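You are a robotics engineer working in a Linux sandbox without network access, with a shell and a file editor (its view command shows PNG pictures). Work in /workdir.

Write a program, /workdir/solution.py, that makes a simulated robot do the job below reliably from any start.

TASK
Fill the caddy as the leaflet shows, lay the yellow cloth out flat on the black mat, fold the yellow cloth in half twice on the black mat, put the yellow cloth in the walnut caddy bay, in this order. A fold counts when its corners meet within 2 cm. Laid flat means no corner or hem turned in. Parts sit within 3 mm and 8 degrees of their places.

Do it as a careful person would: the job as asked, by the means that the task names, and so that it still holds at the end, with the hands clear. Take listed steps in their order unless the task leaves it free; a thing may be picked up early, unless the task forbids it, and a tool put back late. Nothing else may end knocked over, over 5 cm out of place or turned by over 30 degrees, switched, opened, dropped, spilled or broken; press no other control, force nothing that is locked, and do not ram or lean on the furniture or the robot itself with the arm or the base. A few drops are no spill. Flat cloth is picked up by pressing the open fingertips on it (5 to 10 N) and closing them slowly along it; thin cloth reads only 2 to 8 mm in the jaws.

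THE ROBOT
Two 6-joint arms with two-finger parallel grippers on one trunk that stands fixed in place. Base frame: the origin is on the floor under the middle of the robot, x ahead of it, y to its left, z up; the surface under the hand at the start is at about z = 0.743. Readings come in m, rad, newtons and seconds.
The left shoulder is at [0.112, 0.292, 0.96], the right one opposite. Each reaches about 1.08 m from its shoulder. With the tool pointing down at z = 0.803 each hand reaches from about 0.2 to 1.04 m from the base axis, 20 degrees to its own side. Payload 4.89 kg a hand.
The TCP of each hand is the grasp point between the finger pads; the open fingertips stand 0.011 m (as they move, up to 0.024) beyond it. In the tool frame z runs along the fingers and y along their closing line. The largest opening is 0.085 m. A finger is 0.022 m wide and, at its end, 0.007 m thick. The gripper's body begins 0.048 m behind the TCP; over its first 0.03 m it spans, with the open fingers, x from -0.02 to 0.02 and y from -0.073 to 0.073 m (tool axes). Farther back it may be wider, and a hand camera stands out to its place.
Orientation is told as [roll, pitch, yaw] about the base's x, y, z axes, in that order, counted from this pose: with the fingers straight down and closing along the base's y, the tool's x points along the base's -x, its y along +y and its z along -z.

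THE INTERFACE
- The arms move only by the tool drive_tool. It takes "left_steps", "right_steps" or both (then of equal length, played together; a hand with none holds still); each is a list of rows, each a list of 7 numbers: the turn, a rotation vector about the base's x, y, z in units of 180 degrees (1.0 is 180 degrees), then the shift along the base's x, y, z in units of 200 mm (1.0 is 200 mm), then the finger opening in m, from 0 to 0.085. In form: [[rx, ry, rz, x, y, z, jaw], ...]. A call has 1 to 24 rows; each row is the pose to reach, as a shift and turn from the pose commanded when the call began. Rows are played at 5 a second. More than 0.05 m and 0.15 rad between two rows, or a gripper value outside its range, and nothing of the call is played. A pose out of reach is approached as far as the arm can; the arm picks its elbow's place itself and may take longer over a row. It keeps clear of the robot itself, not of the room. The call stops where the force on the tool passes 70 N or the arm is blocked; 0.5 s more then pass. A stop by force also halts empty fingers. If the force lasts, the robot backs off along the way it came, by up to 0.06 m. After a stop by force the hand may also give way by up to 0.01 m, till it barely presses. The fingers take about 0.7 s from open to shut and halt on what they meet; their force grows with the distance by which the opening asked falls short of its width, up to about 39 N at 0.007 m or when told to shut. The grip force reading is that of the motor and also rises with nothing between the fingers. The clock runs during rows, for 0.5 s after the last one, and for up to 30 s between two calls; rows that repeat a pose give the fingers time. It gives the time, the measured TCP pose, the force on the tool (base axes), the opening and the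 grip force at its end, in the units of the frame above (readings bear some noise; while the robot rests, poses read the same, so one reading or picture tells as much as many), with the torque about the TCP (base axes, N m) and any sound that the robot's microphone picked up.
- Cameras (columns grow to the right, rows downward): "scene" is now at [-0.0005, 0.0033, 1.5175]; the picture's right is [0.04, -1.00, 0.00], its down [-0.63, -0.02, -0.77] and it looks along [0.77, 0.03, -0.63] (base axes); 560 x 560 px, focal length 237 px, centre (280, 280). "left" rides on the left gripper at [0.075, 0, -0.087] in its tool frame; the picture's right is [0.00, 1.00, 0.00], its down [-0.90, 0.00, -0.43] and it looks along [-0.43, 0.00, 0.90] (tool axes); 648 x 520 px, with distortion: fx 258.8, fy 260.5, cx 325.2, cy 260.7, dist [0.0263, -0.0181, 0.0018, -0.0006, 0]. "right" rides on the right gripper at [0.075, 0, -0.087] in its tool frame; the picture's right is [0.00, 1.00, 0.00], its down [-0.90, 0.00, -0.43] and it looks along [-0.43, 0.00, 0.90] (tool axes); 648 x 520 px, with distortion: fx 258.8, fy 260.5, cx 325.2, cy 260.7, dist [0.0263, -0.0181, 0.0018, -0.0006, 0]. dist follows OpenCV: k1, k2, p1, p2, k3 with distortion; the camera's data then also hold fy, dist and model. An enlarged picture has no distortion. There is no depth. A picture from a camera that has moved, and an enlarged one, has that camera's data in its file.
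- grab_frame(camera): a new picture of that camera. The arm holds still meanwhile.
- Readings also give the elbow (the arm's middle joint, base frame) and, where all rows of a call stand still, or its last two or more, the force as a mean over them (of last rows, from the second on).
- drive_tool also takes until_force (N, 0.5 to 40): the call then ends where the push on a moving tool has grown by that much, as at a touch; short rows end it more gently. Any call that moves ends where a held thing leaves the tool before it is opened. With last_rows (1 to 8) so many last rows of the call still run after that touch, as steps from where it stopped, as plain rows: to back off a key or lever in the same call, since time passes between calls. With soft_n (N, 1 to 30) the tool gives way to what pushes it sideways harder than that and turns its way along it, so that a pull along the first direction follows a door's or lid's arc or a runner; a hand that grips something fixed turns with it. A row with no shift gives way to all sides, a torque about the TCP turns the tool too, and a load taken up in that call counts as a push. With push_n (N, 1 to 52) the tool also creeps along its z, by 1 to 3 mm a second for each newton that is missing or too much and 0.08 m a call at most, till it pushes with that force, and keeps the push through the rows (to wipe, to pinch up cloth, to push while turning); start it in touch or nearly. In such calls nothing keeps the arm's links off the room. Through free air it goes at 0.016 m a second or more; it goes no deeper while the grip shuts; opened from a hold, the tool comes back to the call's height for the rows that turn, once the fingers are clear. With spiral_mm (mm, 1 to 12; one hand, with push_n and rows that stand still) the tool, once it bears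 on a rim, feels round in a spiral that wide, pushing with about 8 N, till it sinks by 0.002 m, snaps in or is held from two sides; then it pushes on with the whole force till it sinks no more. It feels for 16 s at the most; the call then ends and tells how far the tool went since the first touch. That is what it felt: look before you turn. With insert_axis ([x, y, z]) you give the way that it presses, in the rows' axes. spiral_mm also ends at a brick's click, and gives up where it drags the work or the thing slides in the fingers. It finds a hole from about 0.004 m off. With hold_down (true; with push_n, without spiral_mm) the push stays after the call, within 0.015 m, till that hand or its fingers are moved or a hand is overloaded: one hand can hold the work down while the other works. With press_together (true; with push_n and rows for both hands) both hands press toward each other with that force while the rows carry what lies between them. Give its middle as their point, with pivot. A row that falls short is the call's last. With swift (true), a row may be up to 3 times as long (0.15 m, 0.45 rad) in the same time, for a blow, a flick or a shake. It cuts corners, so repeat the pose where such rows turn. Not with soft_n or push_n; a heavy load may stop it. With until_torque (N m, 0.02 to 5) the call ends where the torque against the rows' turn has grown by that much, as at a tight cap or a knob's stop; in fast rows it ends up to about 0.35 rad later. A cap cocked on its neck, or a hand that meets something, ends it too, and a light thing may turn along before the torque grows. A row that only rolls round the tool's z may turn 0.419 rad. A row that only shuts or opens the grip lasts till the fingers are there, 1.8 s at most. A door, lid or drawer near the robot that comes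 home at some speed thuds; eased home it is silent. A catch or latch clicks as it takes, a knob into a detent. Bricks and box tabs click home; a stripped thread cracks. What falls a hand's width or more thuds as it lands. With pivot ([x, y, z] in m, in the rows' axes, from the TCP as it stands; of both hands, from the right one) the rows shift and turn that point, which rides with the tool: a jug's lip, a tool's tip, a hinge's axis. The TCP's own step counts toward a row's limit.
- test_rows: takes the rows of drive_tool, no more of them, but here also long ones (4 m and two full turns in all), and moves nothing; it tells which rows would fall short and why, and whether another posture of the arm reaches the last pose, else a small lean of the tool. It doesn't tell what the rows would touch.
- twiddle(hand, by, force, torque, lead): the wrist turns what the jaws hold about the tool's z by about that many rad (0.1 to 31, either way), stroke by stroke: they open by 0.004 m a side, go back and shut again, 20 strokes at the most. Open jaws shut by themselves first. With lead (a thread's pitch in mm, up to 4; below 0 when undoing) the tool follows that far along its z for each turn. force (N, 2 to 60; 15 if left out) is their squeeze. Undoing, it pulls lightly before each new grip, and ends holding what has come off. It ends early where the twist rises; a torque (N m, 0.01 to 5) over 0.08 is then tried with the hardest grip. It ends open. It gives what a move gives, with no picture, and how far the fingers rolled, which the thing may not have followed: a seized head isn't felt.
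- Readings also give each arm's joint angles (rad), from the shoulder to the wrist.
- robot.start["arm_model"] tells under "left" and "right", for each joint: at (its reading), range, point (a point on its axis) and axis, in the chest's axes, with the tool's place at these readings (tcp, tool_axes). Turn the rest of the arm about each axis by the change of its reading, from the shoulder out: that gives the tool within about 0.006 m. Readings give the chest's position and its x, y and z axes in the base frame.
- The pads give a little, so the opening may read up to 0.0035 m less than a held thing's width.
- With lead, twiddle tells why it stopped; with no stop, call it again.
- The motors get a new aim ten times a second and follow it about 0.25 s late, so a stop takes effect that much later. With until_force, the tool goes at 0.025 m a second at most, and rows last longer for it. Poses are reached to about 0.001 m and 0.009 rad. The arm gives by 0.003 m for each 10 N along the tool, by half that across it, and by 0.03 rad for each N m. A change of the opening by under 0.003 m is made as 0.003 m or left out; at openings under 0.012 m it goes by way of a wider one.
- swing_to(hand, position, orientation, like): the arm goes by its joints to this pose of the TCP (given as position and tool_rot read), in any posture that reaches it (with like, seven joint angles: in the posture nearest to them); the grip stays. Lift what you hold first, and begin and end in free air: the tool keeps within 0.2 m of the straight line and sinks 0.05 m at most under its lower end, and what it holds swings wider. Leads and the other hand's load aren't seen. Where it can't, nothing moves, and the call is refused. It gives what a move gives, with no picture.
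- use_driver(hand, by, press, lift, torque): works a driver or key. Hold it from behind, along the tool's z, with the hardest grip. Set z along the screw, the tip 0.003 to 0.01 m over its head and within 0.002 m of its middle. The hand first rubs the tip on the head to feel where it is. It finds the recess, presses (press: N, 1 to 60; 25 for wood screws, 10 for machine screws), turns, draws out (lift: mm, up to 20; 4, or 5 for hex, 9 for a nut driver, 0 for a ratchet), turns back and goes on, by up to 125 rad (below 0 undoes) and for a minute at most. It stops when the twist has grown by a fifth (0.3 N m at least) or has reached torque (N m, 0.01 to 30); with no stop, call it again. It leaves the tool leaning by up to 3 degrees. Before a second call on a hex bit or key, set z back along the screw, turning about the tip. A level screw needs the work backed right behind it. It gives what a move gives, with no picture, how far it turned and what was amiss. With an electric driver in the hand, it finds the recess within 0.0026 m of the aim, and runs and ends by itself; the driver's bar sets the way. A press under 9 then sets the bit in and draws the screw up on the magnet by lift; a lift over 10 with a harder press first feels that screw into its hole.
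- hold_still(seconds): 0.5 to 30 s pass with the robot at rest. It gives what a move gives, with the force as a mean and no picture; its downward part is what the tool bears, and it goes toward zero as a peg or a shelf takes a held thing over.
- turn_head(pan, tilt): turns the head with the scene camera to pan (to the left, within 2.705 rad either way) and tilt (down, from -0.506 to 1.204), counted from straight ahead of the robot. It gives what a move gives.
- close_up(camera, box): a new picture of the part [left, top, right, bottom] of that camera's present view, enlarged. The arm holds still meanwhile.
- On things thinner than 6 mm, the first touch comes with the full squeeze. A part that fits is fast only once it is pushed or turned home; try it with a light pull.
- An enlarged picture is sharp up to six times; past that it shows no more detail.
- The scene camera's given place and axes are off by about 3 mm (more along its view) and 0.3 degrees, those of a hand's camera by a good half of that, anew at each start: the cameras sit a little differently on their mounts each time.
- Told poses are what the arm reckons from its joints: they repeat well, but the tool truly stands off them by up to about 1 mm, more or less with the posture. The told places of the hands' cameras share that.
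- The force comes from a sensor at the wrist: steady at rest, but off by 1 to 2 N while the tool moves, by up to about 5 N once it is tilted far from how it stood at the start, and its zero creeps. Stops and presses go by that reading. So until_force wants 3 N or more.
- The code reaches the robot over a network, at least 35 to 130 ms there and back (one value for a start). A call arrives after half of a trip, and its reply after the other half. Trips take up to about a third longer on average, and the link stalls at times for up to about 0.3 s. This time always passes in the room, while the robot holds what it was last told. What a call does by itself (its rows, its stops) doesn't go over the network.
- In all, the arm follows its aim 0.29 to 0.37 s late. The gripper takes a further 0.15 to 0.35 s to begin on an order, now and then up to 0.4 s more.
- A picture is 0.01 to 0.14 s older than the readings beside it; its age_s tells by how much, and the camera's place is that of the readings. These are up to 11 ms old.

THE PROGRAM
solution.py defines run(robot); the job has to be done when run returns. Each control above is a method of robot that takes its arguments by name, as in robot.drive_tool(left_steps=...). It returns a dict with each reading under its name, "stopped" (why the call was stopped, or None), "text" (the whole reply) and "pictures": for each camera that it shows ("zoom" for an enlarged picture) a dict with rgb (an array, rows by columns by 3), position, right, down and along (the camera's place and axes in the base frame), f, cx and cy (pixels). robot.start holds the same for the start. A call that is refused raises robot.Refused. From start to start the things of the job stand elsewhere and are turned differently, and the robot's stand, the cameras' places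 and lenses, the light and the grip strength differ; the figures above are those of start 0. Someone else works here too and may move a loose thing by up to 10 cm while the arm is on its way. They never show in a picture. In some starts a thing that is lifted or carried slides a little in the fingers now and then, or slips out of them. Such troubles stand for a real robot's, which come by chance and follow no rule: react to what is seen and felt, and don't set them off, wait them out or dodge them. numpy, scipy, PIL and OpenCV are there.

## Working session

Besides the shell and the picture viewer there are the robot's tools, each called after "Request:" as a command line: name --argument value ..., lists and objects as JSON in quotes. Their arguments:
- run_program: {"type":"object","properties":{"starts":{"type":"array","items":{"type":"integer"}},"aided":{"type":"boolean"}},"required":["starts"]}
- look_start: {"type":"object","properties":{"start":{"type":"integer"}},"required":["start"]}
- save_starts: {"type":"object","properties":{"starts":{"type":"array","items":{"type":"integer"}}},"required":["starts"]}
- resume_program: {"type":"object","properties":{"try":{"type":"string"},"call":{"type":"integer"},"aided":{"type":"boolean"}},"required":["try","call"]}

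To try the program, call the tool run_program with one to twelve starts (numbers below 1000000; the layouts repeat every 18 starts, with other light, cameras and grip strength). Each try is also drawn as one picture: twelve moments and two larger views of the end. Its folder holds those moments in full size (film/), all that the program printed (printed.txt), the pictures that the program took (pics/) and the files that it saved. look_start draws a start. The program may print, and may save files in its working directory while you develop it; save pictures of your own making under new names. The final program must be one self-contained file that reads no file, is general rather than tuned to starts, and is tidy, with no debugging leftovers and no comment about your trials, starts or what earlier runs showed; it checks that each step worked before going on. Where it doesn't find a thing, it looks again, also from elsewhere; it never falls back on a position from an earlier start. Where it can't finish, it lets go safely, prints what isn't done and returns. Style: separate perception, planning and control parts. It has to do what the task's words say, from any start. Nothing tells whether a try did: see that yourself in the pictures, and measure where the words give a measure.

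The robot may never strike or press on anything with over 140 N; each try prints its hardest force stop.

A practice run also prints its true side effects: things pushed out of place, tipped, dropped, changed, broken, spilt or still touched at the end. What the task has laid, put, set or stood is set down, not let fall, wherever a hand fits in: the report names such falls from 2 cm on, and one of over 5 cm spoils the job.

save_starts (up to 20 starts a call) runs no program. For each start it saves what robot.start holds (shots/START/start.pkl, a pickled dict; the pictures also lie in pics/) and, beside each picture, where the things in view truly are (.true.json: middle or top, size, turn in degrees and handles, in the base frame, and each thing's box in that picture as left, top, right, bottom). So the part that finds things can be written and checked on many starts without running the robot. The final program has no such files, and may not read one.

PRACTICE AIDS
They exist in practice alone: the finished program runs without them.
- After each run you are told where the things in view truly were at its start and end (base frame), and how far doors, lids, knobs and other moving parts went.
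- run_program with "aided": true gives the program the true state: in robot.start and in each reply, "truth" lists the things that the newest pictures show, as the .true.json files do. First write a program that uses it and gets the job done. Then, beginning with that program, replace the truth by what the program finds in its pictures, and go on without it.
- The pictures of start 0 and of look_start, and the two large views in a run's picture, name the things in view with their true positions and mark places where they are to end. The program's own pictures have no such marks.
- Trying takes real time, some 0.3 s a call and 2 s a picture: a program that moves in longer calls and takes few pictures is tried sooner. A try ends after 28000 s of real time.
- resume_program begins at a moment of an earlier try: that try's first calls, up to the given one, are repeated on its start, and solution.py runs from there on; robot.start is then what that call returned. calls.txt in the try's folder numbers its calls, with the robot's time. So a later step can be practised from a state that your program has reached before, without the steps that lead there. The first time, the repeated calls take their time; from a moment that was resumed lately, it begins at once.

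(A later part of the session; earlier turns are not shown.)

```bash
cd /workdir && cat src/b4_cloth.py
```

```text
# =============================================================================
# Perception: the cloth
# =============================================================================

def cloth_mask(view, palest=-0.42):
    """Where a picture shows the yellow cloth."""
    red, blue, _ = colours(view)
    mask = ((blue < palest) & (red > 0.03) & (red < 0.1 - 0.28 * blue) & (red < 0.33)).astype(np.uint8)
    return cv2.morphologyEx(mask, cv2.MORPH_CLOSE, np.ones((5, 5), np.uint8))


def weave(view):
    """The cloth's fine mottle at even contrast, the part of the picture where it counts, and the cloth's mask."""
    mask = cloth_mask(view) * (1 if view.hidden is None else 1 - view.hidden)
    inner = cv2.erode(mask, np.ones((5, 5), np.uint8)).astype(np.float32)

    def blur(image, sigma):
        return cv2.GaussianBlur(image * inner, (0, 0), sigma) / (cv2.GaussianBlur(inner, (0, 0), sigma) + 1e-4)

    light = view.shades[..., :2].mean(2)
    mottle = blur(light, 0.7) - blur(light, 2.5)
    return np.dstack([inner * mottle / np.sqrt(blur(mottle ** 2, 3.0) + 1e-5), inner, mask.astype(np.float32)])


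def largest_patch(mask):
    count, labels, stats, _ = cv2.connectedComponentsWithStats(mask.astype(np.uint8))
    return labels == (1 + np.argmax(stats[1:, cv2.CC_STAT_AREA]) if count > 1 else -1)


def disc(radius):
    return cv2.getStructuringElement(cv2.MORPH_ELLIPSE, (2 * radius + 1,) * 2)


class Relief:
    """The cloth from above, matched between two pictures: where it lies, and how high above the ground."""

    def __init__(self, views, bench, centre, half):
        self.views, self.grid = views, Grid.around(centre, half, 0.0015)
        feet = self.grid.points(0.0)
        self.ground = ground_z(bench, feet[..., :2])
        levels = TABLE_Z + np.concatenate([np.arange(-0.001, 0.02, 0.001), np.arange(0.02, 0.075, 0.0018)])
        weaves = [weave(view) for view in views]
        scores = np.array([self._match(weaves, z) for z in levels])
        sure = scores.max(0) > 0.45
        self.mask = largest_patch(ndimage.binary_fill_holes(cv2.morphologyEx(
            cv2.morphologyEx(sure.astype(np.uint8), cv2.MORPH_OPEN, disc(1)), cv2.MORPH_CLOSE, disc(4))))
        nearest = ndimage.distance_transform_edt(~sure, return_distances=False, return_indices=True)
        top = ndimage.median_filter(levels[scores.argmax(0)][tuple(nearest)], 5)
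        self.height = np.where(self.mask, top - self.ground, 0.0).astype(np.float32)
        self.doubtful = self.mask & ~sure
        self.seen = np.all([view.shows(view.project(self.grid.points(MAT_Z)), 3) for view in views], axis=0)
        contours, _ = cv2.findContours(self.mask.astype(np.uint8), cv2.RETR_EXTERNAL, cv2.CHAIN_APPROX_NONE)
        self.outline = even_loop(self.grid.to_xy(contours[0][:, 0]), 0.002) if contours else np.zeros((0, 2))

    def _match(self, weaves, z):
        coarse = Grid(self.grid.low, self.grid.low + self.grid.step * (np.array(self.grid.shape) + 8), self.grid.step * 8)
        cells = np.float32(np.indices(self.grid.shape)[::-1].transpose(1, 2, 0) / 8)
        first, second = (sample(image, cv2.remap(np.float32(view.project(coarse.points(z))), cells, None, cv2.INTER_LINEAR))
                         for view, image in zip(self.views, weaves))
        both = first[..., 1] * second[..., 1]
        sums = cv2.GaussianBlur(np.dstack([first[..., 0] * second[..., 0], first[..., 0] ** 2 * both, second[..., 0] ** 2 * both]),
                                (0, 0), 3.0)
        likeness = sums[..., 0] / np.sqrt(sums[..., 1] * sums[..., 2] + 0.001)
        return np.where(np.minimum(first[..., 2], second[..., 2]) > 0.5, likeness, -1.0).astype(np.float32)

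    @property
    def share(self):
        """The area covered, as a share of the whole cloth's."""
        return float(self.mask.sum()) * (self.grid.step / CLOTH_SIDE) ** 2

    @property
    def is_cut_off(self):
        return bool(np.any(self.mask & ~ndimage.binary_erosion(self.seen, iterations=3)))

    @property
    def middle(self):
        return self.grid.to_xy(ndimage.center_of_mass(self.mask)[::-1])

    def at(self, image, xy):
        return sample(image.astype(np.float32), self.grid.to_pixels(xy))

    def heights(self, xy):
        """The cloth's heights at those of these places that it covers."""
        inside = self.at(self.mask, xy) > 0.99
        return self.at(self.height, xy)[inside] if inside.any() else np.zeros(1)


def even_loop(points, step):
    """A closed line, smoothed and marked at even steps, running counterclockwise."""
    points = ndimage.gaussian_filter1d(points, 1.2, axis=0, mode="wrap")
    points = points if cv2.contourArea(np.float32(points), oriented=True) > 0 else points[::-1]
    loop = np.vstack([points, points[:1]])
    marks = np.concatenate([[0.0], np.cumsum(np.linalg.norm(np.diff(loop, axis=0), axis=1))])
    return np.column_stack([np.interp(np.arange(0, marks[-1], step), marks, column) for column in loop.T])


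@dataclass
class Corner:
    """A point that sticks out of the cloth's outline, its two edges, and how unlike a free flat corner it is."""
    tip: np.ndarray
    edges: np.ndarray
    angle: float
    height: float
    flaw: float

    @property
    def inward(self):
        return unit(self.edges.sum(0))


def find_corners(relief):
    """The corners of the cloth's outline, the cleanest first."""
    outline, reach = relief.outline, 22
    if len(outline) < 4 * reach:
        return []
    sharpness = sum(np.sum((np.roll(outline, k, 0) + np.roll(outline, -k, 0) - 2 * outline) * inward_normals(outline), 1) / k
                    for k in (5, 10, 18))
    corners = []
    for index in np.flatnonzero((sharpness == ndimage.maximum_filter1d(sharpness, 21, mode="wrap")) & (sharpness > 0.003)):
        tip = outline[index]
        sides = [outline[(index + way * np.arange(3, reach)) % len(outline)] for way in (1, -1)]
        edges = np.array([unit(side[-6:].mean(0) - side[:3].mean(0)) for side in sides])
        crooked = max(np.abs((side - side.mean(0)) @ across(edge)).max() for side, edge in zip(sides, edges))
        angle = (bearing(edges[1]) - bearing(edges[0])) % (2 * np.pi)
        steps = np.arange(0.003, 0.045, 0.003)
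        wedge = tip + np.array([a * edges[0] + b * edges[1] for a in steps for b in steps if a + b < 0.055])
        if angle > 2.6 or relief.at(relief.seen, tip + np.array([heading(a) * 0.012 for a in range(6)])).min() < 0.5:
            continue
        heights = relief.heights(wedge)
        height = float(np.percentile(heights, 80))
        blunt = max(np.abs((tip - side.mean(0)) @ across(edge)) for side, edge in zip(sides, edges))
        flaw = abs(angle - np.pi / 2) / 0.4 + crooked / 0.004 + blunt / 0.006 + max(0.0, height - 0.003) / 0.006
        corners.append(Corner(tip, edges, float(angle), height, float(flaw)))
    return sorted(corners, key=lambda corner: corner.flaw)


def inward_normals(outline):
    tangents = np.roll(outline, -4, 0) - np.roll(outline, 4, 0)
    return tangents[:, ::-1] * (-1, 1) / np.maximum(np.linalg.norm(tangents, axis=1, keepdims=True), 1e-9)


@dataclass
class Hem:
    """A straight stretch of the cloth's outline, with the cloth on its left."""
    ends: np.ndarray
    share: float

    @property
    def length(self):
        return dist(*self.ends)

    @property
    def along(self):
        return unit(self.ends[1] - self.ends[0])

    @property
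    def inward(self):
        return across(self.along)


def find_hems(relief, shortest=0.19):
    """The long straight stretches that bound the cloth."""
    outline = relief.outline
    depths = outline @ heading(np.radians(np.arange(360)))
    weights = np.exp(-((depths.max(0) - depths) / 0.005) ** 2)
    support = weights.sum(0)
    hems = []
    for index in np.flatnonzero((support == ndimage.maximum_filter1d(support, 51, mode="wrap")) & (support > 25)):
        along = heading(np.radians(index + 90))
        near = outline[depths[:, index] > depths[:, index].max() - 0.009]
        line = np.average(outline, axis=0, weights=weights[:, index])
        stations = (near - line) @ along
        if np.ptp(stations) > shortest:
            hems.append(Hem(line + np.outer([stations.min(), stations.max()], along), len(near) * 0.002 / np.ptp(stations)))
    return hems


@dataclass
class Square:
    """Where the cloth would lie if it were flat, the points of it nearest the four corners, and its gaps by side."""
    pose: Pose
    tips: np.ndarray
    gaps: np.ndarray

    @property
    def corners(self):
        return self.pose.to_base(corners_of((0, 0), (CLOTH_SIDE, CLOTH_SIDE), 0.0))[:, :2]

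    def outward(self, side):
        return heading(bearing(self.pose.axes[:, 0]) + (side - 1) * np.pi / 2)


def fit_square(relief, doubt):
    """The square of the cloth's size that holds its outline and touches it along the greatest length.

    The edge that faces along the plane vector doubt counts for less.
    """
    outline = relief.outline
    weights = 1 - 0.6 * np.maximum(-inward_normals(outline) @ doubt, 0)
    rough = np.radians(cv2.minAreaRect(np.float32(outline))[2])
    fits = []
    for angle in rough + np.radians(np.arange(-12, 12.1, 0.5)):
        score, centre = 0.0, np.zeros(2)
        for axis in (heading(angle), heading(angle + np.pi / 2)):
            places = outline @ axis
            middles = (places.min() + places.max()) / 2 + np.arange(-0.07, 0.07, 0.0005)
            beyond = np.abs(places - middles[:, None]) - CLOTH_SIDE / 2
            scores = np.sum(weights * np.exp(-(beyond / 0.003) ** 2) - 3 * (beyond > 0.005), axis=1)
            score, centre = score + scores.max(), centre + axis * middles[scores.argmax()]
        fits.append((score, level_pose(*centre, wrap(angle, np.pi / 2))))
    pose = max(fits, key=lambda fit: fit[0])[1]
    corners = pose.to_base(corners_of((0, 0), (CLOTH_SIDE, CLOTH_SIDE), 0.0))[:, :2]
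    sides = np.linspace(corners, np.roll(corners, -1, 0), 41, axis=1)
    tips = outline[np.argmax(outline @ (corners - pose.p[:2]).T, axis=0)]
    return Square(pose, tips, spatial.cKDTree(outline).query(sides)[0])


def is_flat(square, relief):
    return relief.share > 0.99 and square.gaps[:, 0].max() < 0.008 and square.gaps.max() < 0.013


def is_on_mat(points, mat):
    return bool(np.all(np.abs(mat.to_local(np.insert(points, 2, 0.0, axis=1))[:, :2]) < MAT_SIDE / 2 + 0.002))


def is_in_bay(points, caddy):
    return bool(np.all(np.abs(caddy.to_local(np.insert(points, 2, 0.0, axis=1))[:, :2] - BAY_CENTRE) < np.array(BAY_SIZE) / 2 + 0.002))


def corner_near(view, frame, expected, heights=(0.001, 0.001)):
    """The cloth's corner near a point of a frame, from its two edges, which run along the axes this high over the mat."""
    mask, signs, corner = cloth_mask(view, palest=-0.25).astype(np.float32), np.sign(expected), []
    for axis, height in enumerate(heights):
        depths, insets = np.meshgrid(np.arange(-0.04, 0.04, 0.00025), np.linspace(0.01, 0.04, 9))
        points = expected + signs * np.dstack([depths, -insets])[..., ::1 - 2 * axis]
        covered = sample(mask, view.project(frame.to_base(np.insert(points, 2, MAT_Z + height, axis=2))))
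        corner.append(expected[axis] + signs[axis] * (np.median(covered.sum(1)) * 0.00025 - 0.04))
    return np.array(corner)


def flat_corners(relief, square):
    """The exact corners of the flat cloth, counterclockwise."""
    local = [np.mean([corner_near(view, square.pose, expected) for view in relief.views], axis=0)
             for expected in corners_of((0, 0), (CLOTH_SIDE, CLOTH_SIDE), 0.0)[:, :2]]
    return square.pose.to_base(np.insert(local, 2, 0.0, axis=1))[:, :2]


@dataclass
class Stack:
    """The box round the folded cloth, the share of it that is covered, and the cloth's greatest height."""
    pose: Pose
    size: np.ndarray
    fill: float
    height: float

    @property
    def corners(self):
        return self.pose.to_base(corners_of((0, 0), self.size, 0.0))[:, :2]


def measure_stack(relief):
    yaw = wrap(np.radians(cv2.minAreaRect(np.float32(relief.outline))[2]), np.pi / 2)
    local = relief.outline @ turn_z(yaw)[:2, :2]
    low, high = np.percentile(local, (3, 97), axis=0)
    pose = level_pose(*turn_z(yaw)[:2, :2] @ (low + high) / 2, yaw)
    return Stack(pose, high - low, relief.share * CLOTH_SIDE ** 2 / np.prod(high - low), np.percentile(relief.height[relief.mask], 98))


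def is_folded(stack):
    """Whether the cloth covers no more than a quarter of itself with its corners together would."""
    return bool(np.all(np.abs(stack.size - CLOTH_SIDE / 2) < 0.016)) and stack.fill > 0.9
```

```bash
cd /workdir && cat src/f_cloth.py src/c_control.py dev.py; cat lg.sh vn.sh
```

```text
# =============================================================================
# The job, third stage: laying the cloth out flat
# =============================================================================

def gaze(rig, hand, spot, lean, distance):
    """The pose from which a hand's camera looks past its fingers at a spot on the mat."""
    axes = tool_axes(-OUTWARD[hand] * np.pi / 2, lean)
    eye = at_height(spot, MAT_Z) - distance * axes @ unit([-0.12, 0.0, 1.0])
    return Pose(eye - axes @ rig.mount[hand].p, axes)


def scan(rig, world, hand, spot, half=0.24, distance=0.46):
    """The relief of the cloth round a spot, from two pictures of a free hand's camera."""
    arm = rig.arm[hand]
    outward = heading(arm.azimuth(at_height(spot, MAT_Z)))
    for extra in np.arange(0.0, 0.9, 0.04):
        poses = [gaze(rig, hand, spot, outward * extra + (side * 0.13, 0.0), distance) for side in (1, -1)]
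        if arm.reaches(*poses) and all(rig.gap({hand: (pose, MAX_JAW)}) > 0.03 for pose in poses):
            break
    views = []
    for pose in sorted(poses, key=lambda pose: dist(pose.p, rig.aim[hand].p)):
        rig.move({hand: [risen(rig, hand, TRAVEL_Z), pose]}, jaw=MAX_JAW, speed=0.24, spin=0.72, settle=2)
        views.append(rig.zoom(hand, corners_of(spot[:2], (1.7 * half, 1.7 * half), MAT_Z)))
    return Relief(views, world.bench, spot, half)


def locate_cloth(rig, world):
    """The middle of the cloth as the scene camera sees it."""
    step_aside(rig, *HANDS)
    table = world.bench.mat.to_base(corners_of((0.1, 0.0), (0.7, 1.25), TABLE_Z))
    view = rig.zoom("scene", table)
    patch = largest_patch(cloth_mask(view) & silhouette(view, level_pose(0, 0, 0), [table], grow=15))
    if patch.sum() < 150:
        raise Unfinished("the cloth was not found")
    return view.on_plane(np.argwhere(patch)[:, ::-1], MAT_Z + 0.01).mean(0)[:2]


def has_cloth(rig, hand):
    return rig.width(hand) > 0.0007


def pinch_up(rig, holds):
    """Presses the open fingertips on the cloth and closes them along it. Returns whether all these hands got it."""
    ways = {}
    for hold in holds:
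        hand, rig.jaw[hold.hand] = hold.hand, hold.pinch.jaw
        over = rig.arm[hand].leaning(at_height(hold.pose.p, TRAVEL_Z - 0.03), *yaw_and_lean(hold.pose.axes), spare=0.003)
        ways[hand] = [risen(rig, hand, TRAVEL_Z - 0.03), over, hold.pose.raised(hold.pinch.top + 0.02)]
    if rig.move(ways) or rig.move({hold.hand: hold.pose.raised(0.008) for hold in holds}, speed=0.06):
        return False
    shares = (1, 1, 1, 1, 1, *np.linspace(1, 0, 7)[1:], 0, 0)
    rig.play({hold.hand: [(rig.aim[hold.hand], hold.pinch.jaw * share) for share in shares] for hold in holds}, push_n=7)
    note('pinch', w=[(h.hand, rig.width(h.hand), round((rig.pose(h.hand).p[2] - h.pose.p[2]) * 1000, 1), round(h.pinch.flaw, 1)) for h in holds])
    rig.move({hold.hand: rig.aim[hold.hand].raised(0.03) for hold in holds}, speed=0.1)
    return all(has_cloth(rig, hold.hand) for hold in holds)


def release(rig, *hands):
    """Lets the cloth go and lifts these hands clear."""
    rig.set_jaws(hands, PINCH_JAW, rows=3)
    rig.move({hand: risen(rig, hand, rig.aim[hand].p[2] + 0.07) for hand in hands}, speed=0.15)


def follow(rig, path, **options):
    return rig.move({hand: [poses[hand] for poses in path] for hand in path[0]}, **options)


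def drag_out(rig, world, hold):
    """Lets the cloth hang from one hand and draws it out over the mat, toward that hand's side."""
    hand, mat, arm = hold.hand, world.bench.mat, rig.arm[hold.hand]
    tail, head = (mat.to_base([x, y * OUTWARD[hand], 0.0])[:2] for x, y in ((0.05, -0.15), (-0.1, 0.2)))
    yaw = bearing(tail - head) + hold.twist
    start = over_fingertips(arm, at_height(fingertips(rig.aim[hand]), MAT_Z + 0.3), yaw_and_lean(rig.aim[hand].axes)[0])
    path = [over_fingertips(arm, at_height(tail + share * (head - tail), MAT_Z + z), yaw)
            for share, z in ((0.0, 0.42), (0.05, 0.38), (0.55, 0.19), (1.0, 0.07))]
    step_aside(rig, *(other for other in HANDS if other != hand))
    rig.move({hand: [start, path[0]]}, speed=0.22, settle=2)
    rig.move({hand: path[1:]}, speed=0.16)
    return tail + 0.3 * (head - tail)


def stretch(rig):
    """Draws the hands apart till the cloth between them is taut. Returns their span."""
    line = unit(rig.aim[LEFT].p - rig.aim[RIGHT].p) * (1, 1, 0)
    room_left = (CLOTH_SIDE * 1.42 - hands_span(rig)) / 2
    rig.move({hand: rig.aim[hand].shifted(line * OUTWARD[hand] * room_left) for hand in HANDS}, speed=0.025, until_force=3.5)
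    return hands_span(rig)


def hands_span(rig):
    return dist(*(fingertips(rig.pose(hand)) for hand in HANDS))


def lay(rig, world, plan):
    """Lifts the cloth by two holds, stretches it if it is slack, and draws it down over the mat. Returns the span held."""
    mat, arms, way = world.bench.mat, rig.arm, plan.way

    def taut():
        return stretch(rig) - 0.004 if plan.slack and all(has_cloth(rig, hand) for hand in HANDS) else hands_span(rig)

    def poses(x, z, lean=0.0):
        centre = mat.to_base([way * x, max(0.0, span / 2 - 0.16), 0.0])
        return pair_poses(arms, centre, np.pi / 2, span, MAT_Z + z, yaws, way * lean)

    follow(rig, raising_path(arms, rig.aim, mat.p, HANG_Z), speed=0.2)
    span = taut()
    yaws = {hand: trailing(hand, way, np.pi / 4 if span < CLOTH_SIDE else 1.2) + plan.holds[hand].twist for hand in HANDS}
    if plan.slack:
        span -= 0.01
        follow(rig, [poses(0.0, HANG_Z - MAT_Z)])
        span = taut()
    note('stretched', span=round(span, 3), w=[rig.width(h) for h in HANDS], way=way)
    follow(rig, [poses(-0.17, 0.27)], speed=0.15, settle=3)
    follow(rig, [poses(-0.15, 0.23), poses(-0.03, 0.115, 0.1), poses(0.085, 0.045, 0.2)], speed=0.12, settle=1)
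    follow(rig, [poses(0.079, 0.022, 0.2), poses(0.067, 0.006, 0.1)], speed=0.06, settle=1)
    return span


def stroke(rig, presses):
    """Presses the shut fingertips on the cloth and draws them along the mat."""
    ways = {hand: [risen(rig, hand, TRAVEL_Z - 0.03),
                   rig.arm[hand].leaning(at_height(press.pose.p, TRAVEL_Z - 0.05), *yaw_and_lean(press.pose.axes), spare=0.003),
                   press.pose.raised(press.top + 0.015)] for hand, press in presses.items()}
    if not (rig.move(ways, jaw=0.0) or rig.move({hand: press.pose.raised(0.005) for hand, press in presses.items()}, speed=0.06)):
        count = int(max(np.linalg.norm(press.shift) for press in presses.values()) / 0.008) + 2
        shares = (0, 0, 0, 0, *np.linspace(0, 1, count), 1)
        rig.play({hand: [(rig.aim[hand].shifted(press.shift * share), 0.0) for share in shares] for hand, press in presses.items()}, push_n=7)
    rig.move({hand: risen(rig, hand, MAT_Z + 0.12) for hand in presses})


def survey_cloth(rig, world, spot, hands=HANDS):
    """The cloth's relief, seen by the nearest of these hands: round a spot, or else wherever the cloth is found."""
    for _ in range(3):
        viewer = min(hands, key=lambda hand: dist(rig.arm[hand].base[:2], spot))
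        step_aside(rig, *(hand for hand in hands if hand != viewer))
        relief = scan(rig, world, viewer, spot)
        if relief.share < 0.03:
            spot = locate_cloth(rig, world)
        elif relief.is_cut_off and dist(relief.middle, spot) > 0.04:
            spot = relief.middle
        else:
            return relief
    raise Unfinished("the cloth could not be seen well")


def open_up(rig, world, relief, anchor, doubt):
    """One step from a heap toward an open cloth.

    Returns the hold that is kept, if any, where the cloth lies, and the way in which its edge last held faces.
    """
    free = [hand for hand in HANDS if anchor is None or hand != anchor.hand]
    anchor = anchor and replace(anchor, pose=rig.aim[anchor.hand], cost=0.0)
    plan, singles = plan_opening(rig.arm, relief, anchor, doubt, world.bench.mat, world.obstacles())
    chosen = [plan.holds[hand] for hand in free] if plan else [
        hold for hold in singles if rig.gap({hold.hand: (hold.pose, PINCH_JAW)}) > 0.015][:1]
    note(('pair' if plan.holds[LEFT].pinch.jaw < 0.05 else 'hem') if plan else 'kite', relief=relief, pinches=[hold.pinch for hold in chosen], cost=plan and round(plan.cost, 1))
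    step_aside(rig, *(hand for hand in free if hand not in [hold.hand for hold in chosen]))
    if not chosen or not pinch_up(rig, chosen):
        release(rig, *(free if chosen else HANDS))
        return anchor if chosen else None, relief.middle, doubt
    if plan:
        span = lay(rig, world, plan)
        keep = min(plan.holds.values(), key=lambda hold: hold.pinch.flaw) if span > CLOTH_SIDE else None
        release(rig, *(hand for hand in HANDS if keep is None or hand != keep.hand))
        return keep, world.bench.mat.p[:2], np.array([plan.way, 0.0])
    if anchor is not None:
        release(rig, anchor.hand)
    return chosen[0], drag_out(rig, world, chosen[0]), np.zeros(2)


def spread_out(rig, world, rounds=50):
    """Lays the cloth out flat on the mat. Returns its corners."""
    mat, obstacles = world.bench.mat, world.obstacles()
    anchor, spot, lack, doubt = None, locate_cloth(rig, world), np.inf, np.zeros(2)
    for _ in range(rounds):
        relief = survey_cloth(rig, world, spot, [hand for hand in HANDS if anchor is None or hand != anchor.hand])
        presses = None
        if anchor is None and relief.share > 0.55:
            square = fit_square(relief, doubt)
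            if is_flat(square, relief) and is_on_mat(square.corners, mat):
                note('flat', relief=relief, gaps=[int(g * 1000) for g in square.gaps.max(1)])
                return flat_corners(relief, square)
            if is_flat(square, relief):
                presses = plan_centring(rig.arm, relief, square, mat, obstacles)
            elif square.gaps.mean() < 0.85 * lack and square.gaps[:, 3:-3].max(1).min() < 0.012:
                presses = plan_stroke(rig.arm, relief, square, obstacles)
        if presses:
            note('stroke', relief=relief, gaps=[int(g * 1000) for g in square.gaps.max(1)], presses=presses)
            stroke(rig, presses)
            spot, lack = mat.p[:2], square.gaps.mean()
        else:
            anchor, spot, doubt = open_up(rig, world, relief, anchor, doubt)
            lack = np.inf
    raise Unfinished("the cloth could not be laid flat")


# =============================================================================
# Control: moves, grips and pictures
# =============================================================================

ROW_TIME = 0.2
MAX_ROWS = 24
ARM_GAP = 0.008


class Rig:
    """The robot's controls in terms of absolute poses."""

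    def __init__(self, robot):
        self.robot = robot
        self.reading = robot.start
        chest = np.array(self.reading["chest position"])
        self.arm = {hand: ArmModel(robot.start["arm_model"][hand], chest) for hand in HANDS}
        self.aim = {hand: self.pose(hand) for hand in HANDS}
        self.jaw = {hand: min(self.width(hand), MAX_JAW) for hand in HANDS}
        self.lens = {camera: View(picture, camera) for camera, picture in robot.start["pictures"].items()}
        self.mount = {hand: self.pose(hand).inverse() @ self.lens[hand].pose for hand in HANDS}
        self.errors = {}
        self.gains = {camera: grey_gain(self.lens["scene"].rgb) for camera in self.lens}

    def pose(self, hand):
        axes = Rotation.from_euler("xyz", self.reading[hand + "_tool_rot"]).as_matrix() @ FINGERS_DOWN
        return Pose(np.array(self.reading[hand + "_position"], float), axes)

    def width(self, hand):
        return self.reading[hand + "_width"]

    def force(self, hand):
        return np.array(self.reading[hand + "_wrist_force"], float)

    def rest(self, seconds=0.5):
        self.reading = self.robot.hold_still(seconds=seconds)

    def play(self, rows, least_gap=ARM_GAP, **options):
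        """Plays {hand: [(pose, jaw), ...]}. Returns why it was stopped, or None."""
        if self.crowding(rows, least_gap):
            return "the arms would meet"
        first, count = 0, len(next(iter(rows.values())))
        while first < count:
            part = {hand: path[first:first + MAX_ROWS] for hand, path in rows.items()}
            empty = [hand for hand in HANDS if self.width(hand) < self.jaw[hand] + 0.0007]
            steps = {hand + "_steps": [self._row(hand, *row) for row in path] for hand, path in part.items()}
            self.reading = self.robot.drive_tool(**steps, **options)
            stopped = self.reading["stopped"]
            short = False
            for hand, path in part.items():
                aim, self.jaw[hand] = path[-1]
                miss = dist(aim.p, self.pose(hand).p)
                short |= miss > 0.015 and "push_n" not in options
                self.aim[hand] = self.pose(hand) if stopped or miss > 0.004 or "push_n" in options else aim
            let_go = re.search(r"row (\d+) \((\w+) hand\): the held thing left", stopped or "")
            if let_go and let_go[2] in empty:
                first += max(1, int(let_go[1]) - 1)
            elif stopped or short:
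                return stopped or "the arm fell short"
            else:
                first += MAX_ROWS
        return None

    def gap(self, row):
        """The gap between the arms with the hands of {hand: (pose, jaw)} there and any other where it is."""
        return capsule_gap(*(self.arm[hand].capsules(*row.get(hand, (self.aim[hand], self.jaw[hand]))) for hand in HANDS))

    def crowding(self, rows, least_gap):
        """Whether these rows bring the arms too near each other."""
        least = min(least_gap, self.gap({}) - 0.003)
        return any(self.gap(dict(zip(rows, row))) < least for row in zip(*rows.values()))

    def _row(self, hand, pose, jaw):
        origin = self.aim[hand]
        rotvec = Rotation.from_matrix(pose.axes @ origin.axes.T).as_rotvec()
        return [float(x) for x in (*rotvec / np.pi, *(pose.p - origin.p) / 0.2, np.clip(jaw, 0.0, MAX_JAW))]

    def rows_through(self, ways, speed, spin):
        """Rows that lead each hand through its poses; the hands pass their n-th poses together."""
        rows = {hand: [self.aim[hand]] for hand in ways}
        for stage in zip(*ways.values()):
            legs = [(self.arm[hand], rows[hand][-1], goal) for hand, goal in zip(ways, stage)]
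            seconds = max(max(dist(a.p, b.p) / speed, arm.turning(a, b) / spin) for arm, a, b in legs)
            for hand, (arm, a, b) in zip(ways, legs):
                rows[hand] += arm.between(a, b, max(1, int(np.ceil(seconds / ROW_TIME - 1e-6))))
        return {hand: path[1:] for hand, path in rows.items()}

    def move(self, ways, jaw=None, speed=0.22, spin=0.65, settle=0, **options):
        """Moves {hand: pose or list of poses}. Returns why it was stopped, or None."""
        ways = {hand: way if isinstance(way, list) else [way] for hand, way in ways.items()}
        rows = self.rows_through(ways, speed, spin)
        jaws = {hand: self.jaw[hand] if jaw is None else jaw for hand in ways}
        return self.play({hand: [(pose, jaws[hand]) for pose in path + path[-1:] * settle]
                          for hand, path in rows.items()}, **options)

    def perform(self, step):
        """Plays a step of a script. Returns why it was stopped, or None."""
        paths = self.rows_through(step.ways, step.speed, 0.65)
        shutting = any(jaw < self.jaw[hand] for hand, jaw in step.jaws.items())
        rows = {}
        for hand in step.ways | step.jaws:
            path = paths.get(hand, [self.aim[hand]] * len(next(iter(paths.values()), [])))
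            path = self.arm[hand].between(self.aim[hand], path[-1], 4) if shutting else path
            jaw = step.jaws.get(hand, self.jaw[hand])
            jaws = np.linspace(max(jaw, self.jaw[hand]), jaw, len(path) + 1)[1:]
            rows[hand] = list(zip(path, jaws)) + [(path[-1] if path else self.aim[hand], jaw)] * step.settle
        return self.play(rows, least_gap=0.001)

    def can_follow(self, stages):
        """Whether the robot finds these {hand: (pose, jaw)} in reach and clear of its own body."""
        picks = np.unique(np.linspace(0, len(stages) - 1, MAX_ROWS).round().astype(int))
        steps = {hand + "_steps": [self._row(hand, *stages[n][hand]) for n in picks] for hand in HANDS}
        return "fall short" not in self.robot.test_rows(**steps)["text"]

    def trim(self, hand, pose, tolerance=0.0004):
        """Takes out what is left between the measured pose and this one."""
        for _ in range(3):
            if dist(self.pose(hand).p, pose.p) < tolerance:
                break
            self.aim[hand] = self.pose(hand)
            self.move({hand: pose}, settle=1)

    def set_jaws(self, hands, jaw, rows=2):
        return self.play({hand: [(self.aim[hand], jaw)] * rows for hand in hands})

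    def _view(self, picture, camera):
        view = View(picture, camera).corrected(self.errors)
        view.gain = self.gains[camera]
        if camera in HANDS:
            view.hidden = own_hand_mask(view, self.pose(camera), self.width(camera))
        return view

    def look(self, camera):
        return self._view(self.robot.grab_frame(camera=camera)["pictures"][camera], camera)

    def lens_at(self, camera, tool=None):
        """The camera's whole view as it stands, or as it would with its hand at this pose."""
        lens = copy.copy(self.lens[camera])
        if camera in HANDS:
            lens.pose = (tool or self.pose(camera)) @ self.mount[camera]
        return lens.corrected(self.errors)

    def zoom(self, camera, points, margin=0.0):
        """An enlarged picture that holds these points of the base frame, as far as the camera sees them."""
        lens = self.lens_at(camera)
        pixels = np.clip(lens.project(points).reshape(-1, 2), 0, lens.size)
        half = np.max((np.ptp(pixels, axis=0) / 2 + margin) / lens.size).clip(1 / 12, 0.45) * lens.size
        centre = np.clip((pixels.min(0) + pixels.max(0)) / 2, half, lens.size - half)
        box = [int(n) for n in (*centre - half, *centre + half)]
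        return self._view(self.robot.close_up(camera=camera, box=box)["pictures"]["zoom"], camera)

    def turn_head(self, pan, tilt):
        self.reading = self.robot.turn_head(pan=pan, tilt=tilt)
        self.lens["scene"] = View(self.robot.grab_frame(camera="scene")["pictures"]["scene"], "scene")
"""dev harness: loads src/*.py into one namespace and wraps the robot with logging"""
import glob, time, pickle, os, sys, json
import numpy as np
from PIL import Image
for _f in sorted(glob.glob('/workdir/src/*.py')):
    exec(compile(open(_f).read(), _f, 'exec'), globals())
np.set_printoptions(precision=4, suppress=True, linewidth=200)
_LOG=None
def log(*a):
    global _LOG
    if _LOG is None: _LOG=open('log.txt','a')
    print(*a,file=_LOG,flush=True)
class Spy:
    def __init__(s,robot,start=None):
        s.r=robot; s.Refused=robot.Refused; s.start=robot.start; s.truth=robot.start.get('truth'); s.n=0; s.things={}
        s.note(robot.start)
        if 'arm_model' not in s.start or len(s.start['pictures'])<3:
            st=dict(robot.hold_still(seconds=0.5)); st['arm_model']=pickle.load(open('/workdir/shots/0/start.pkl','rb'))['arm_model']
            st['pictures']={}
            for c in ('scene','left','right'):
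                r=robot.grab_frame(camera=c); st['pictures'][c]=r['pictures'][c]; s.note(r)
            s.start=st
    def note(s,r):
        if r.get('truth'):
            s.truth=r['truth']
            for t in s.truth: s.things[t['name']]=t
    def __getattr__(s,name):
        def f(**kw):
            t=time.time(); r=getattr(s.r,name)(**kw); s.n+=1; s.note(r)
            m=f"#{s.n} {name} real {time.time()-t:.1f} t={r.get('time')}"
            m+=' '+str({k:v for k,v in kw.items() if 'steps' not in k})
            for h in ('left','right'):
                if (h+'_steps' in kw or name=='hold_still') and name!='test_rows':
                    m+=f" | {h} n={len(kw.get(h+'_steps',[]))} {r[h+'_position']} {r[h+'_tool_rot']} w={r[h+'_width']} g={r[h+'_grasp_force']} F={r[h+'_wrist_force']}"
            if r.get('stopped'): m+=' STOP '+r['stopped'][:90]
            extra=[k for k in r if k not in KNOWN and not k.startswith(('left','right','chest')) and 'times;' not in k]
            if extra and name!='test_rows': m+=' EXTRA '+str({k:r[k] for k in extra})
            if name=='test_rows': m+=' '+r['text'][:300]
            log(m); return r
        return f
KNOWN={'stopped','text','time','head pan, tilt','truth','pictures','taken'}
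_N=[0]
def save(img,tag=''):
    img=np.ascontiguousarray(img).copy()
    if tag: cv2.putText(img,tag,(5,img.shape[0]-8),0,0.6,(0,255,255),1)
    Image.fromarray(img).save(f'v{_N[0]:03d}.png'); _N[0]+=1
def load_view(png):
    d=json.load(open(png[:-4]+'.json')); d['rgb']=np.array(Image.open(png).convert('RGB')); return View(d,os.path.basename(png)[4:-4])
def log_sightings(s,b): pickle.dump((s,b),open('sight.pkl','wb'))
def draw_pieces(v,pose,pieces,img=None,col=(255,0,0)):
    img=v.rgb.copy() if img is None else img
    for p in pieces:
        h=cv2.convexHull(np.clip(v.project(pose.to_base(p)),-4000,4000).astype(np.float32)); cv2.polylines(img,[np.round(h*8).astype(np.int32)],True,col,1,cv2.LINE_AA,3)
    return img
NAMES={'table oil bottle':OIL,'wood soap bottle':SOAP,'touch up pen':PEN,'cork block':CORK,'wax tin':TIN,'wax applicator':APPLICATOR,'filler stick':STICK,'pen holder':HOLDER}
BENCH=[None]; LOOK=[True]; SPY=[None]; _K=[0]
def nearest_true(kind,p):
    c=[t for t in (SPY[0].truth or []) if NAMES.get(t['name']) is kind]
    return min(c,key=lambda t:dist(t['centre'],p)) if c else None
def vs_truth(th):
    t=nearest_true(th.kind,th.middle)
    if t is None: return 'no truth'
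    return f"true-est {((t['centre']-th.middle)*1000).round(1)} tilt {t.get('tilt')} yaw {t.get('yaw')} (est {np.degrees(bearing(th.pose.axes[:,0])):.0f})"
def note(tag,**k):
    aided=SPY[0] is not None and SPY[0].truth is not None
    cl=SPY[0].things.get('yellow cloth') if aided else None
    if 'relief' in k:
        r=k.pop('relief'); C=k.pop('corners',()); P=k.pop('pinches',()); PR=k.pop('presses',None) or {}
        pickle.dump((r.views,r.grid.low+r.grid.step*r.grid.shape[0]/2,r.grid.step*r.grid.shape[0]/2,BENCH[0],cl),open(f'n{_K[0]:03d}_{tag}.pkl','wb'))
        a,b=relief_image(r,C,cl,P,f"{_K[0]} {tag} {r.share:.2f}",presses=PR.values())
        Image.fromarray(a).save(f'v{_N[0]:03d}.png'); Image.fromarray(b).save(f'h{_N[0]:03d}.png'); _N[0]+=1
        log('>>',_K[0],tag,round(r.share,2),[round(c.flaw,1) for c in C[:4]],k,brief() if tag in ('folded','stowed','smoothed') else '','@',SPY[0].n); _K[0]+=1
    elif 'look' in k:
        rig=k.pop('look'); c=(rig.pose(LEFT).p+rig.pose(RIGHT).p)/2-0.15*UP
        if LOOK[0]: save(cv2.resize(rig.zoom('scene',c+0.22*np.array([[0,1,1],[0,-1,-1]])).rgb,(420,420),interpolation=cv2.INTER_AREA),f"{tag} {k.get('span',0):.3f}")
        log('>>',tag,k)
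    elif 'views' in k:
        pickle.dump((k,SPY[0].truth),open(f'n{_K[0]:03d}_{tag}.pkl','wb'))
        v=k['views'][min(3,len(k['views'])-1)]; o=v.rgb.copy()
        for f in k.get('found',[]):
            draw_pieces(v,f.pose,pieces_of(f.kind),o); log('>>',_K[0],tag,f.kind.name,'up' if f.upright else 'LYING',f.middle,round(f.gain),round(f.quality,2),round(f.share,2),vs_truth(f) if aided else '')
        for q in v.project(k['leftover']) if 'leftover' in k else []: cv2.circle(o,tuple(int(x) for x in np.clip(q,-9,999)),0,(255,0,255),-1)
        Image.fromarray(o).save(f'n{_K[0]:03d}_{tag}.jpg'); _K[0]+=1
    elif 'rig' in k:
        rig=k.pop('rig'); part=k.pop('part'); h=k['hand']
        th=Thing(part.kind,rig.pose(h)@k.pop('held')) if 'held' in k else part
        if aided and tag!='picked':
            v=rig.zoom(h,th.points(),30); pickle.dump((v,th,rig.pose(h),rig.width(h),SPY[0].truth),open(f'n{_K[0]:03d}_{tag}.pkl','wb'))
            Image.fromarray(draw_pieces(v,th.pose,pieces_of(th.kind))).save(f'n{_K[0]:03d}_{tag}.jpg'); _K[0]+=1
        g=k.pop('goal',None)
        log('>>',_K[0]-1,tag,part.kind.name,k,'w',rig.width(h),vs_truth(th) if aided and tag!='picked' else '', ('goal '+vs_truth(Thing(part.kind,g))) if g and aided else '')
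    elif 'view' in k:
        save(cv2.resize(k.pop('view').rgb,(420,340),interpolation=cv2.INTER_AREA),tag); log('>>',tag,k,'@',SPY[0].n)
    else: log('>>',tag,k)
def begin(robot):
    SPY[0]=Spy(robot); return Rig(SPY[0])
def relief_image(r,corners=(),truth=None,pinches=(),tag='',px=420,presses=()):
    g=r.grid; P=g.points(0.0); P[...,2]=r.ground+r.height
    o=sample(r.views[0].rgb,r.views[0].project(P)).copy()
    hc=cv2.applyColorMap(np.clip(r.height/0.03*255,0,255).astype(np.uint8),cv2.COLORMAP_TURBO)[...,::-1]*r.mask[...,None]
    hc[r.doubtful]//=2; hc[~r.seen]=(60,60,60)
    out=[]
    for im in (o,hc):
        k=px/im.shape[0]; im=cv2.resize(np.ascontiguousarray(im[::-1,::-1]),(px,px),interpolation=cv2.INTER_LINEAR)
        q=lambda xy:tuple(int(round(v)) for v in (np.array(g.shape[::-1])-0.5-g.to_pixels(xy))*k)
        if im is not None and len(out)==0:
            for c in corners:
                for e in c.edges: cv2.line(im,q(c.tip),q(c.tip+e*0.025),(0,255,0),1)
                cv2.putText(im,f'{c.flaw:.1f}',q(c.tip-c.inward*0.022+(-0.005,0.014)),0,0.42,(255,255,255),1)
            for p in pinches: cv2.line(im,q(p.spot-p.closing*p.jaw/2),q(p.spot+p.closing*p.jaw/2),(0,0,255),2)
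            for p in presses: t=fingertips(p.pose); cv2.circle(im,q(t),7,(255,0,255),2); cv2.line(im,q(t),q(t+p.shift),(255,0,255),2)
            cv2.putText(im,tag,(4,px-6),0,0.9,(0,255,255),2)
        if truth is not None:
            for n,c in enumerate(truth['own_corners']): cv2.circle(im,q(c[:2]),4,(255,0,0),-1)
        out.append(im)
    return out

def cloth_world(rig):
    """quick start for cloth trials: calibrate, no parts; keeps the calibration for resumes"""
    key='/workdir/pics/cal_%s.pkl'%os.path.basename(os.getcwd()).split('start')[1]
    if rig.reading['time']>5 and os.path.exists(key): b,rig.errors,rig.gains=pickle.load(open(key,'rb'))
    else:
        b=set_up(rig); pickle.dump((b,rig.errors,rig.gains),open(key,'wb'))
    for h in HANDS:
        if rig.reading[h+'_grasp_force']>10: rig.jaw[h]=0
    BENCH[0]=b; w=World(b)
    for hole in HOLES: w.seat(Thing(hole.kind,seats(hole,b.caddy)[0]),hole)
    return w
def brief():
    cl=SPY[0].things.get('yellow cloth')
    if not cl: return ''
    C=np.array(cl['own_corners']); m=at_height(BENCH[0].mat.p,MAT_Z)
    return 'spread %d: '%round(max(dist(a[:2],b[:2]) for a in C for b in C)*1000)+' '.join('%d,%d,%d'%tuple(np.round((c-m)*1000)) for c in C)
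#!/bin/bash
# lg.sh rundir : compact event log
grep -E '>>|STOP' runs/$1/log.txt | grep -v "until_force" | sed -E 's,drive_tool t.*STOP,STOP,; s,; the commanded.*,,' | sed -E "s/np.float64\(([-0-9.e]{1,6})[-0-9e]*\)/\1/g; s/'//g; s/true-est/d/g; s/hand: //; s/name: //; s/^>> //; s/ real [0-9.]+//; s/ +/ /g" | cut -c1-${2:-170}
#!/bin/bash
# vn.sh cols width [runprefix] : v*.png of all starts of the newest (or given) run
p=${3:-$(ls -d /workdir/runs/*/ | tail -1 | sed 's/.*runs\/\([0-9]*\)_.*/\1/')}
python3 /workdir/mont.py /workdir/pics/m.png $1 $2 $(for d in $(ls -dv /workdir/runs/${p}_*/); do ls $d/${4:-v*}.png; done)
```

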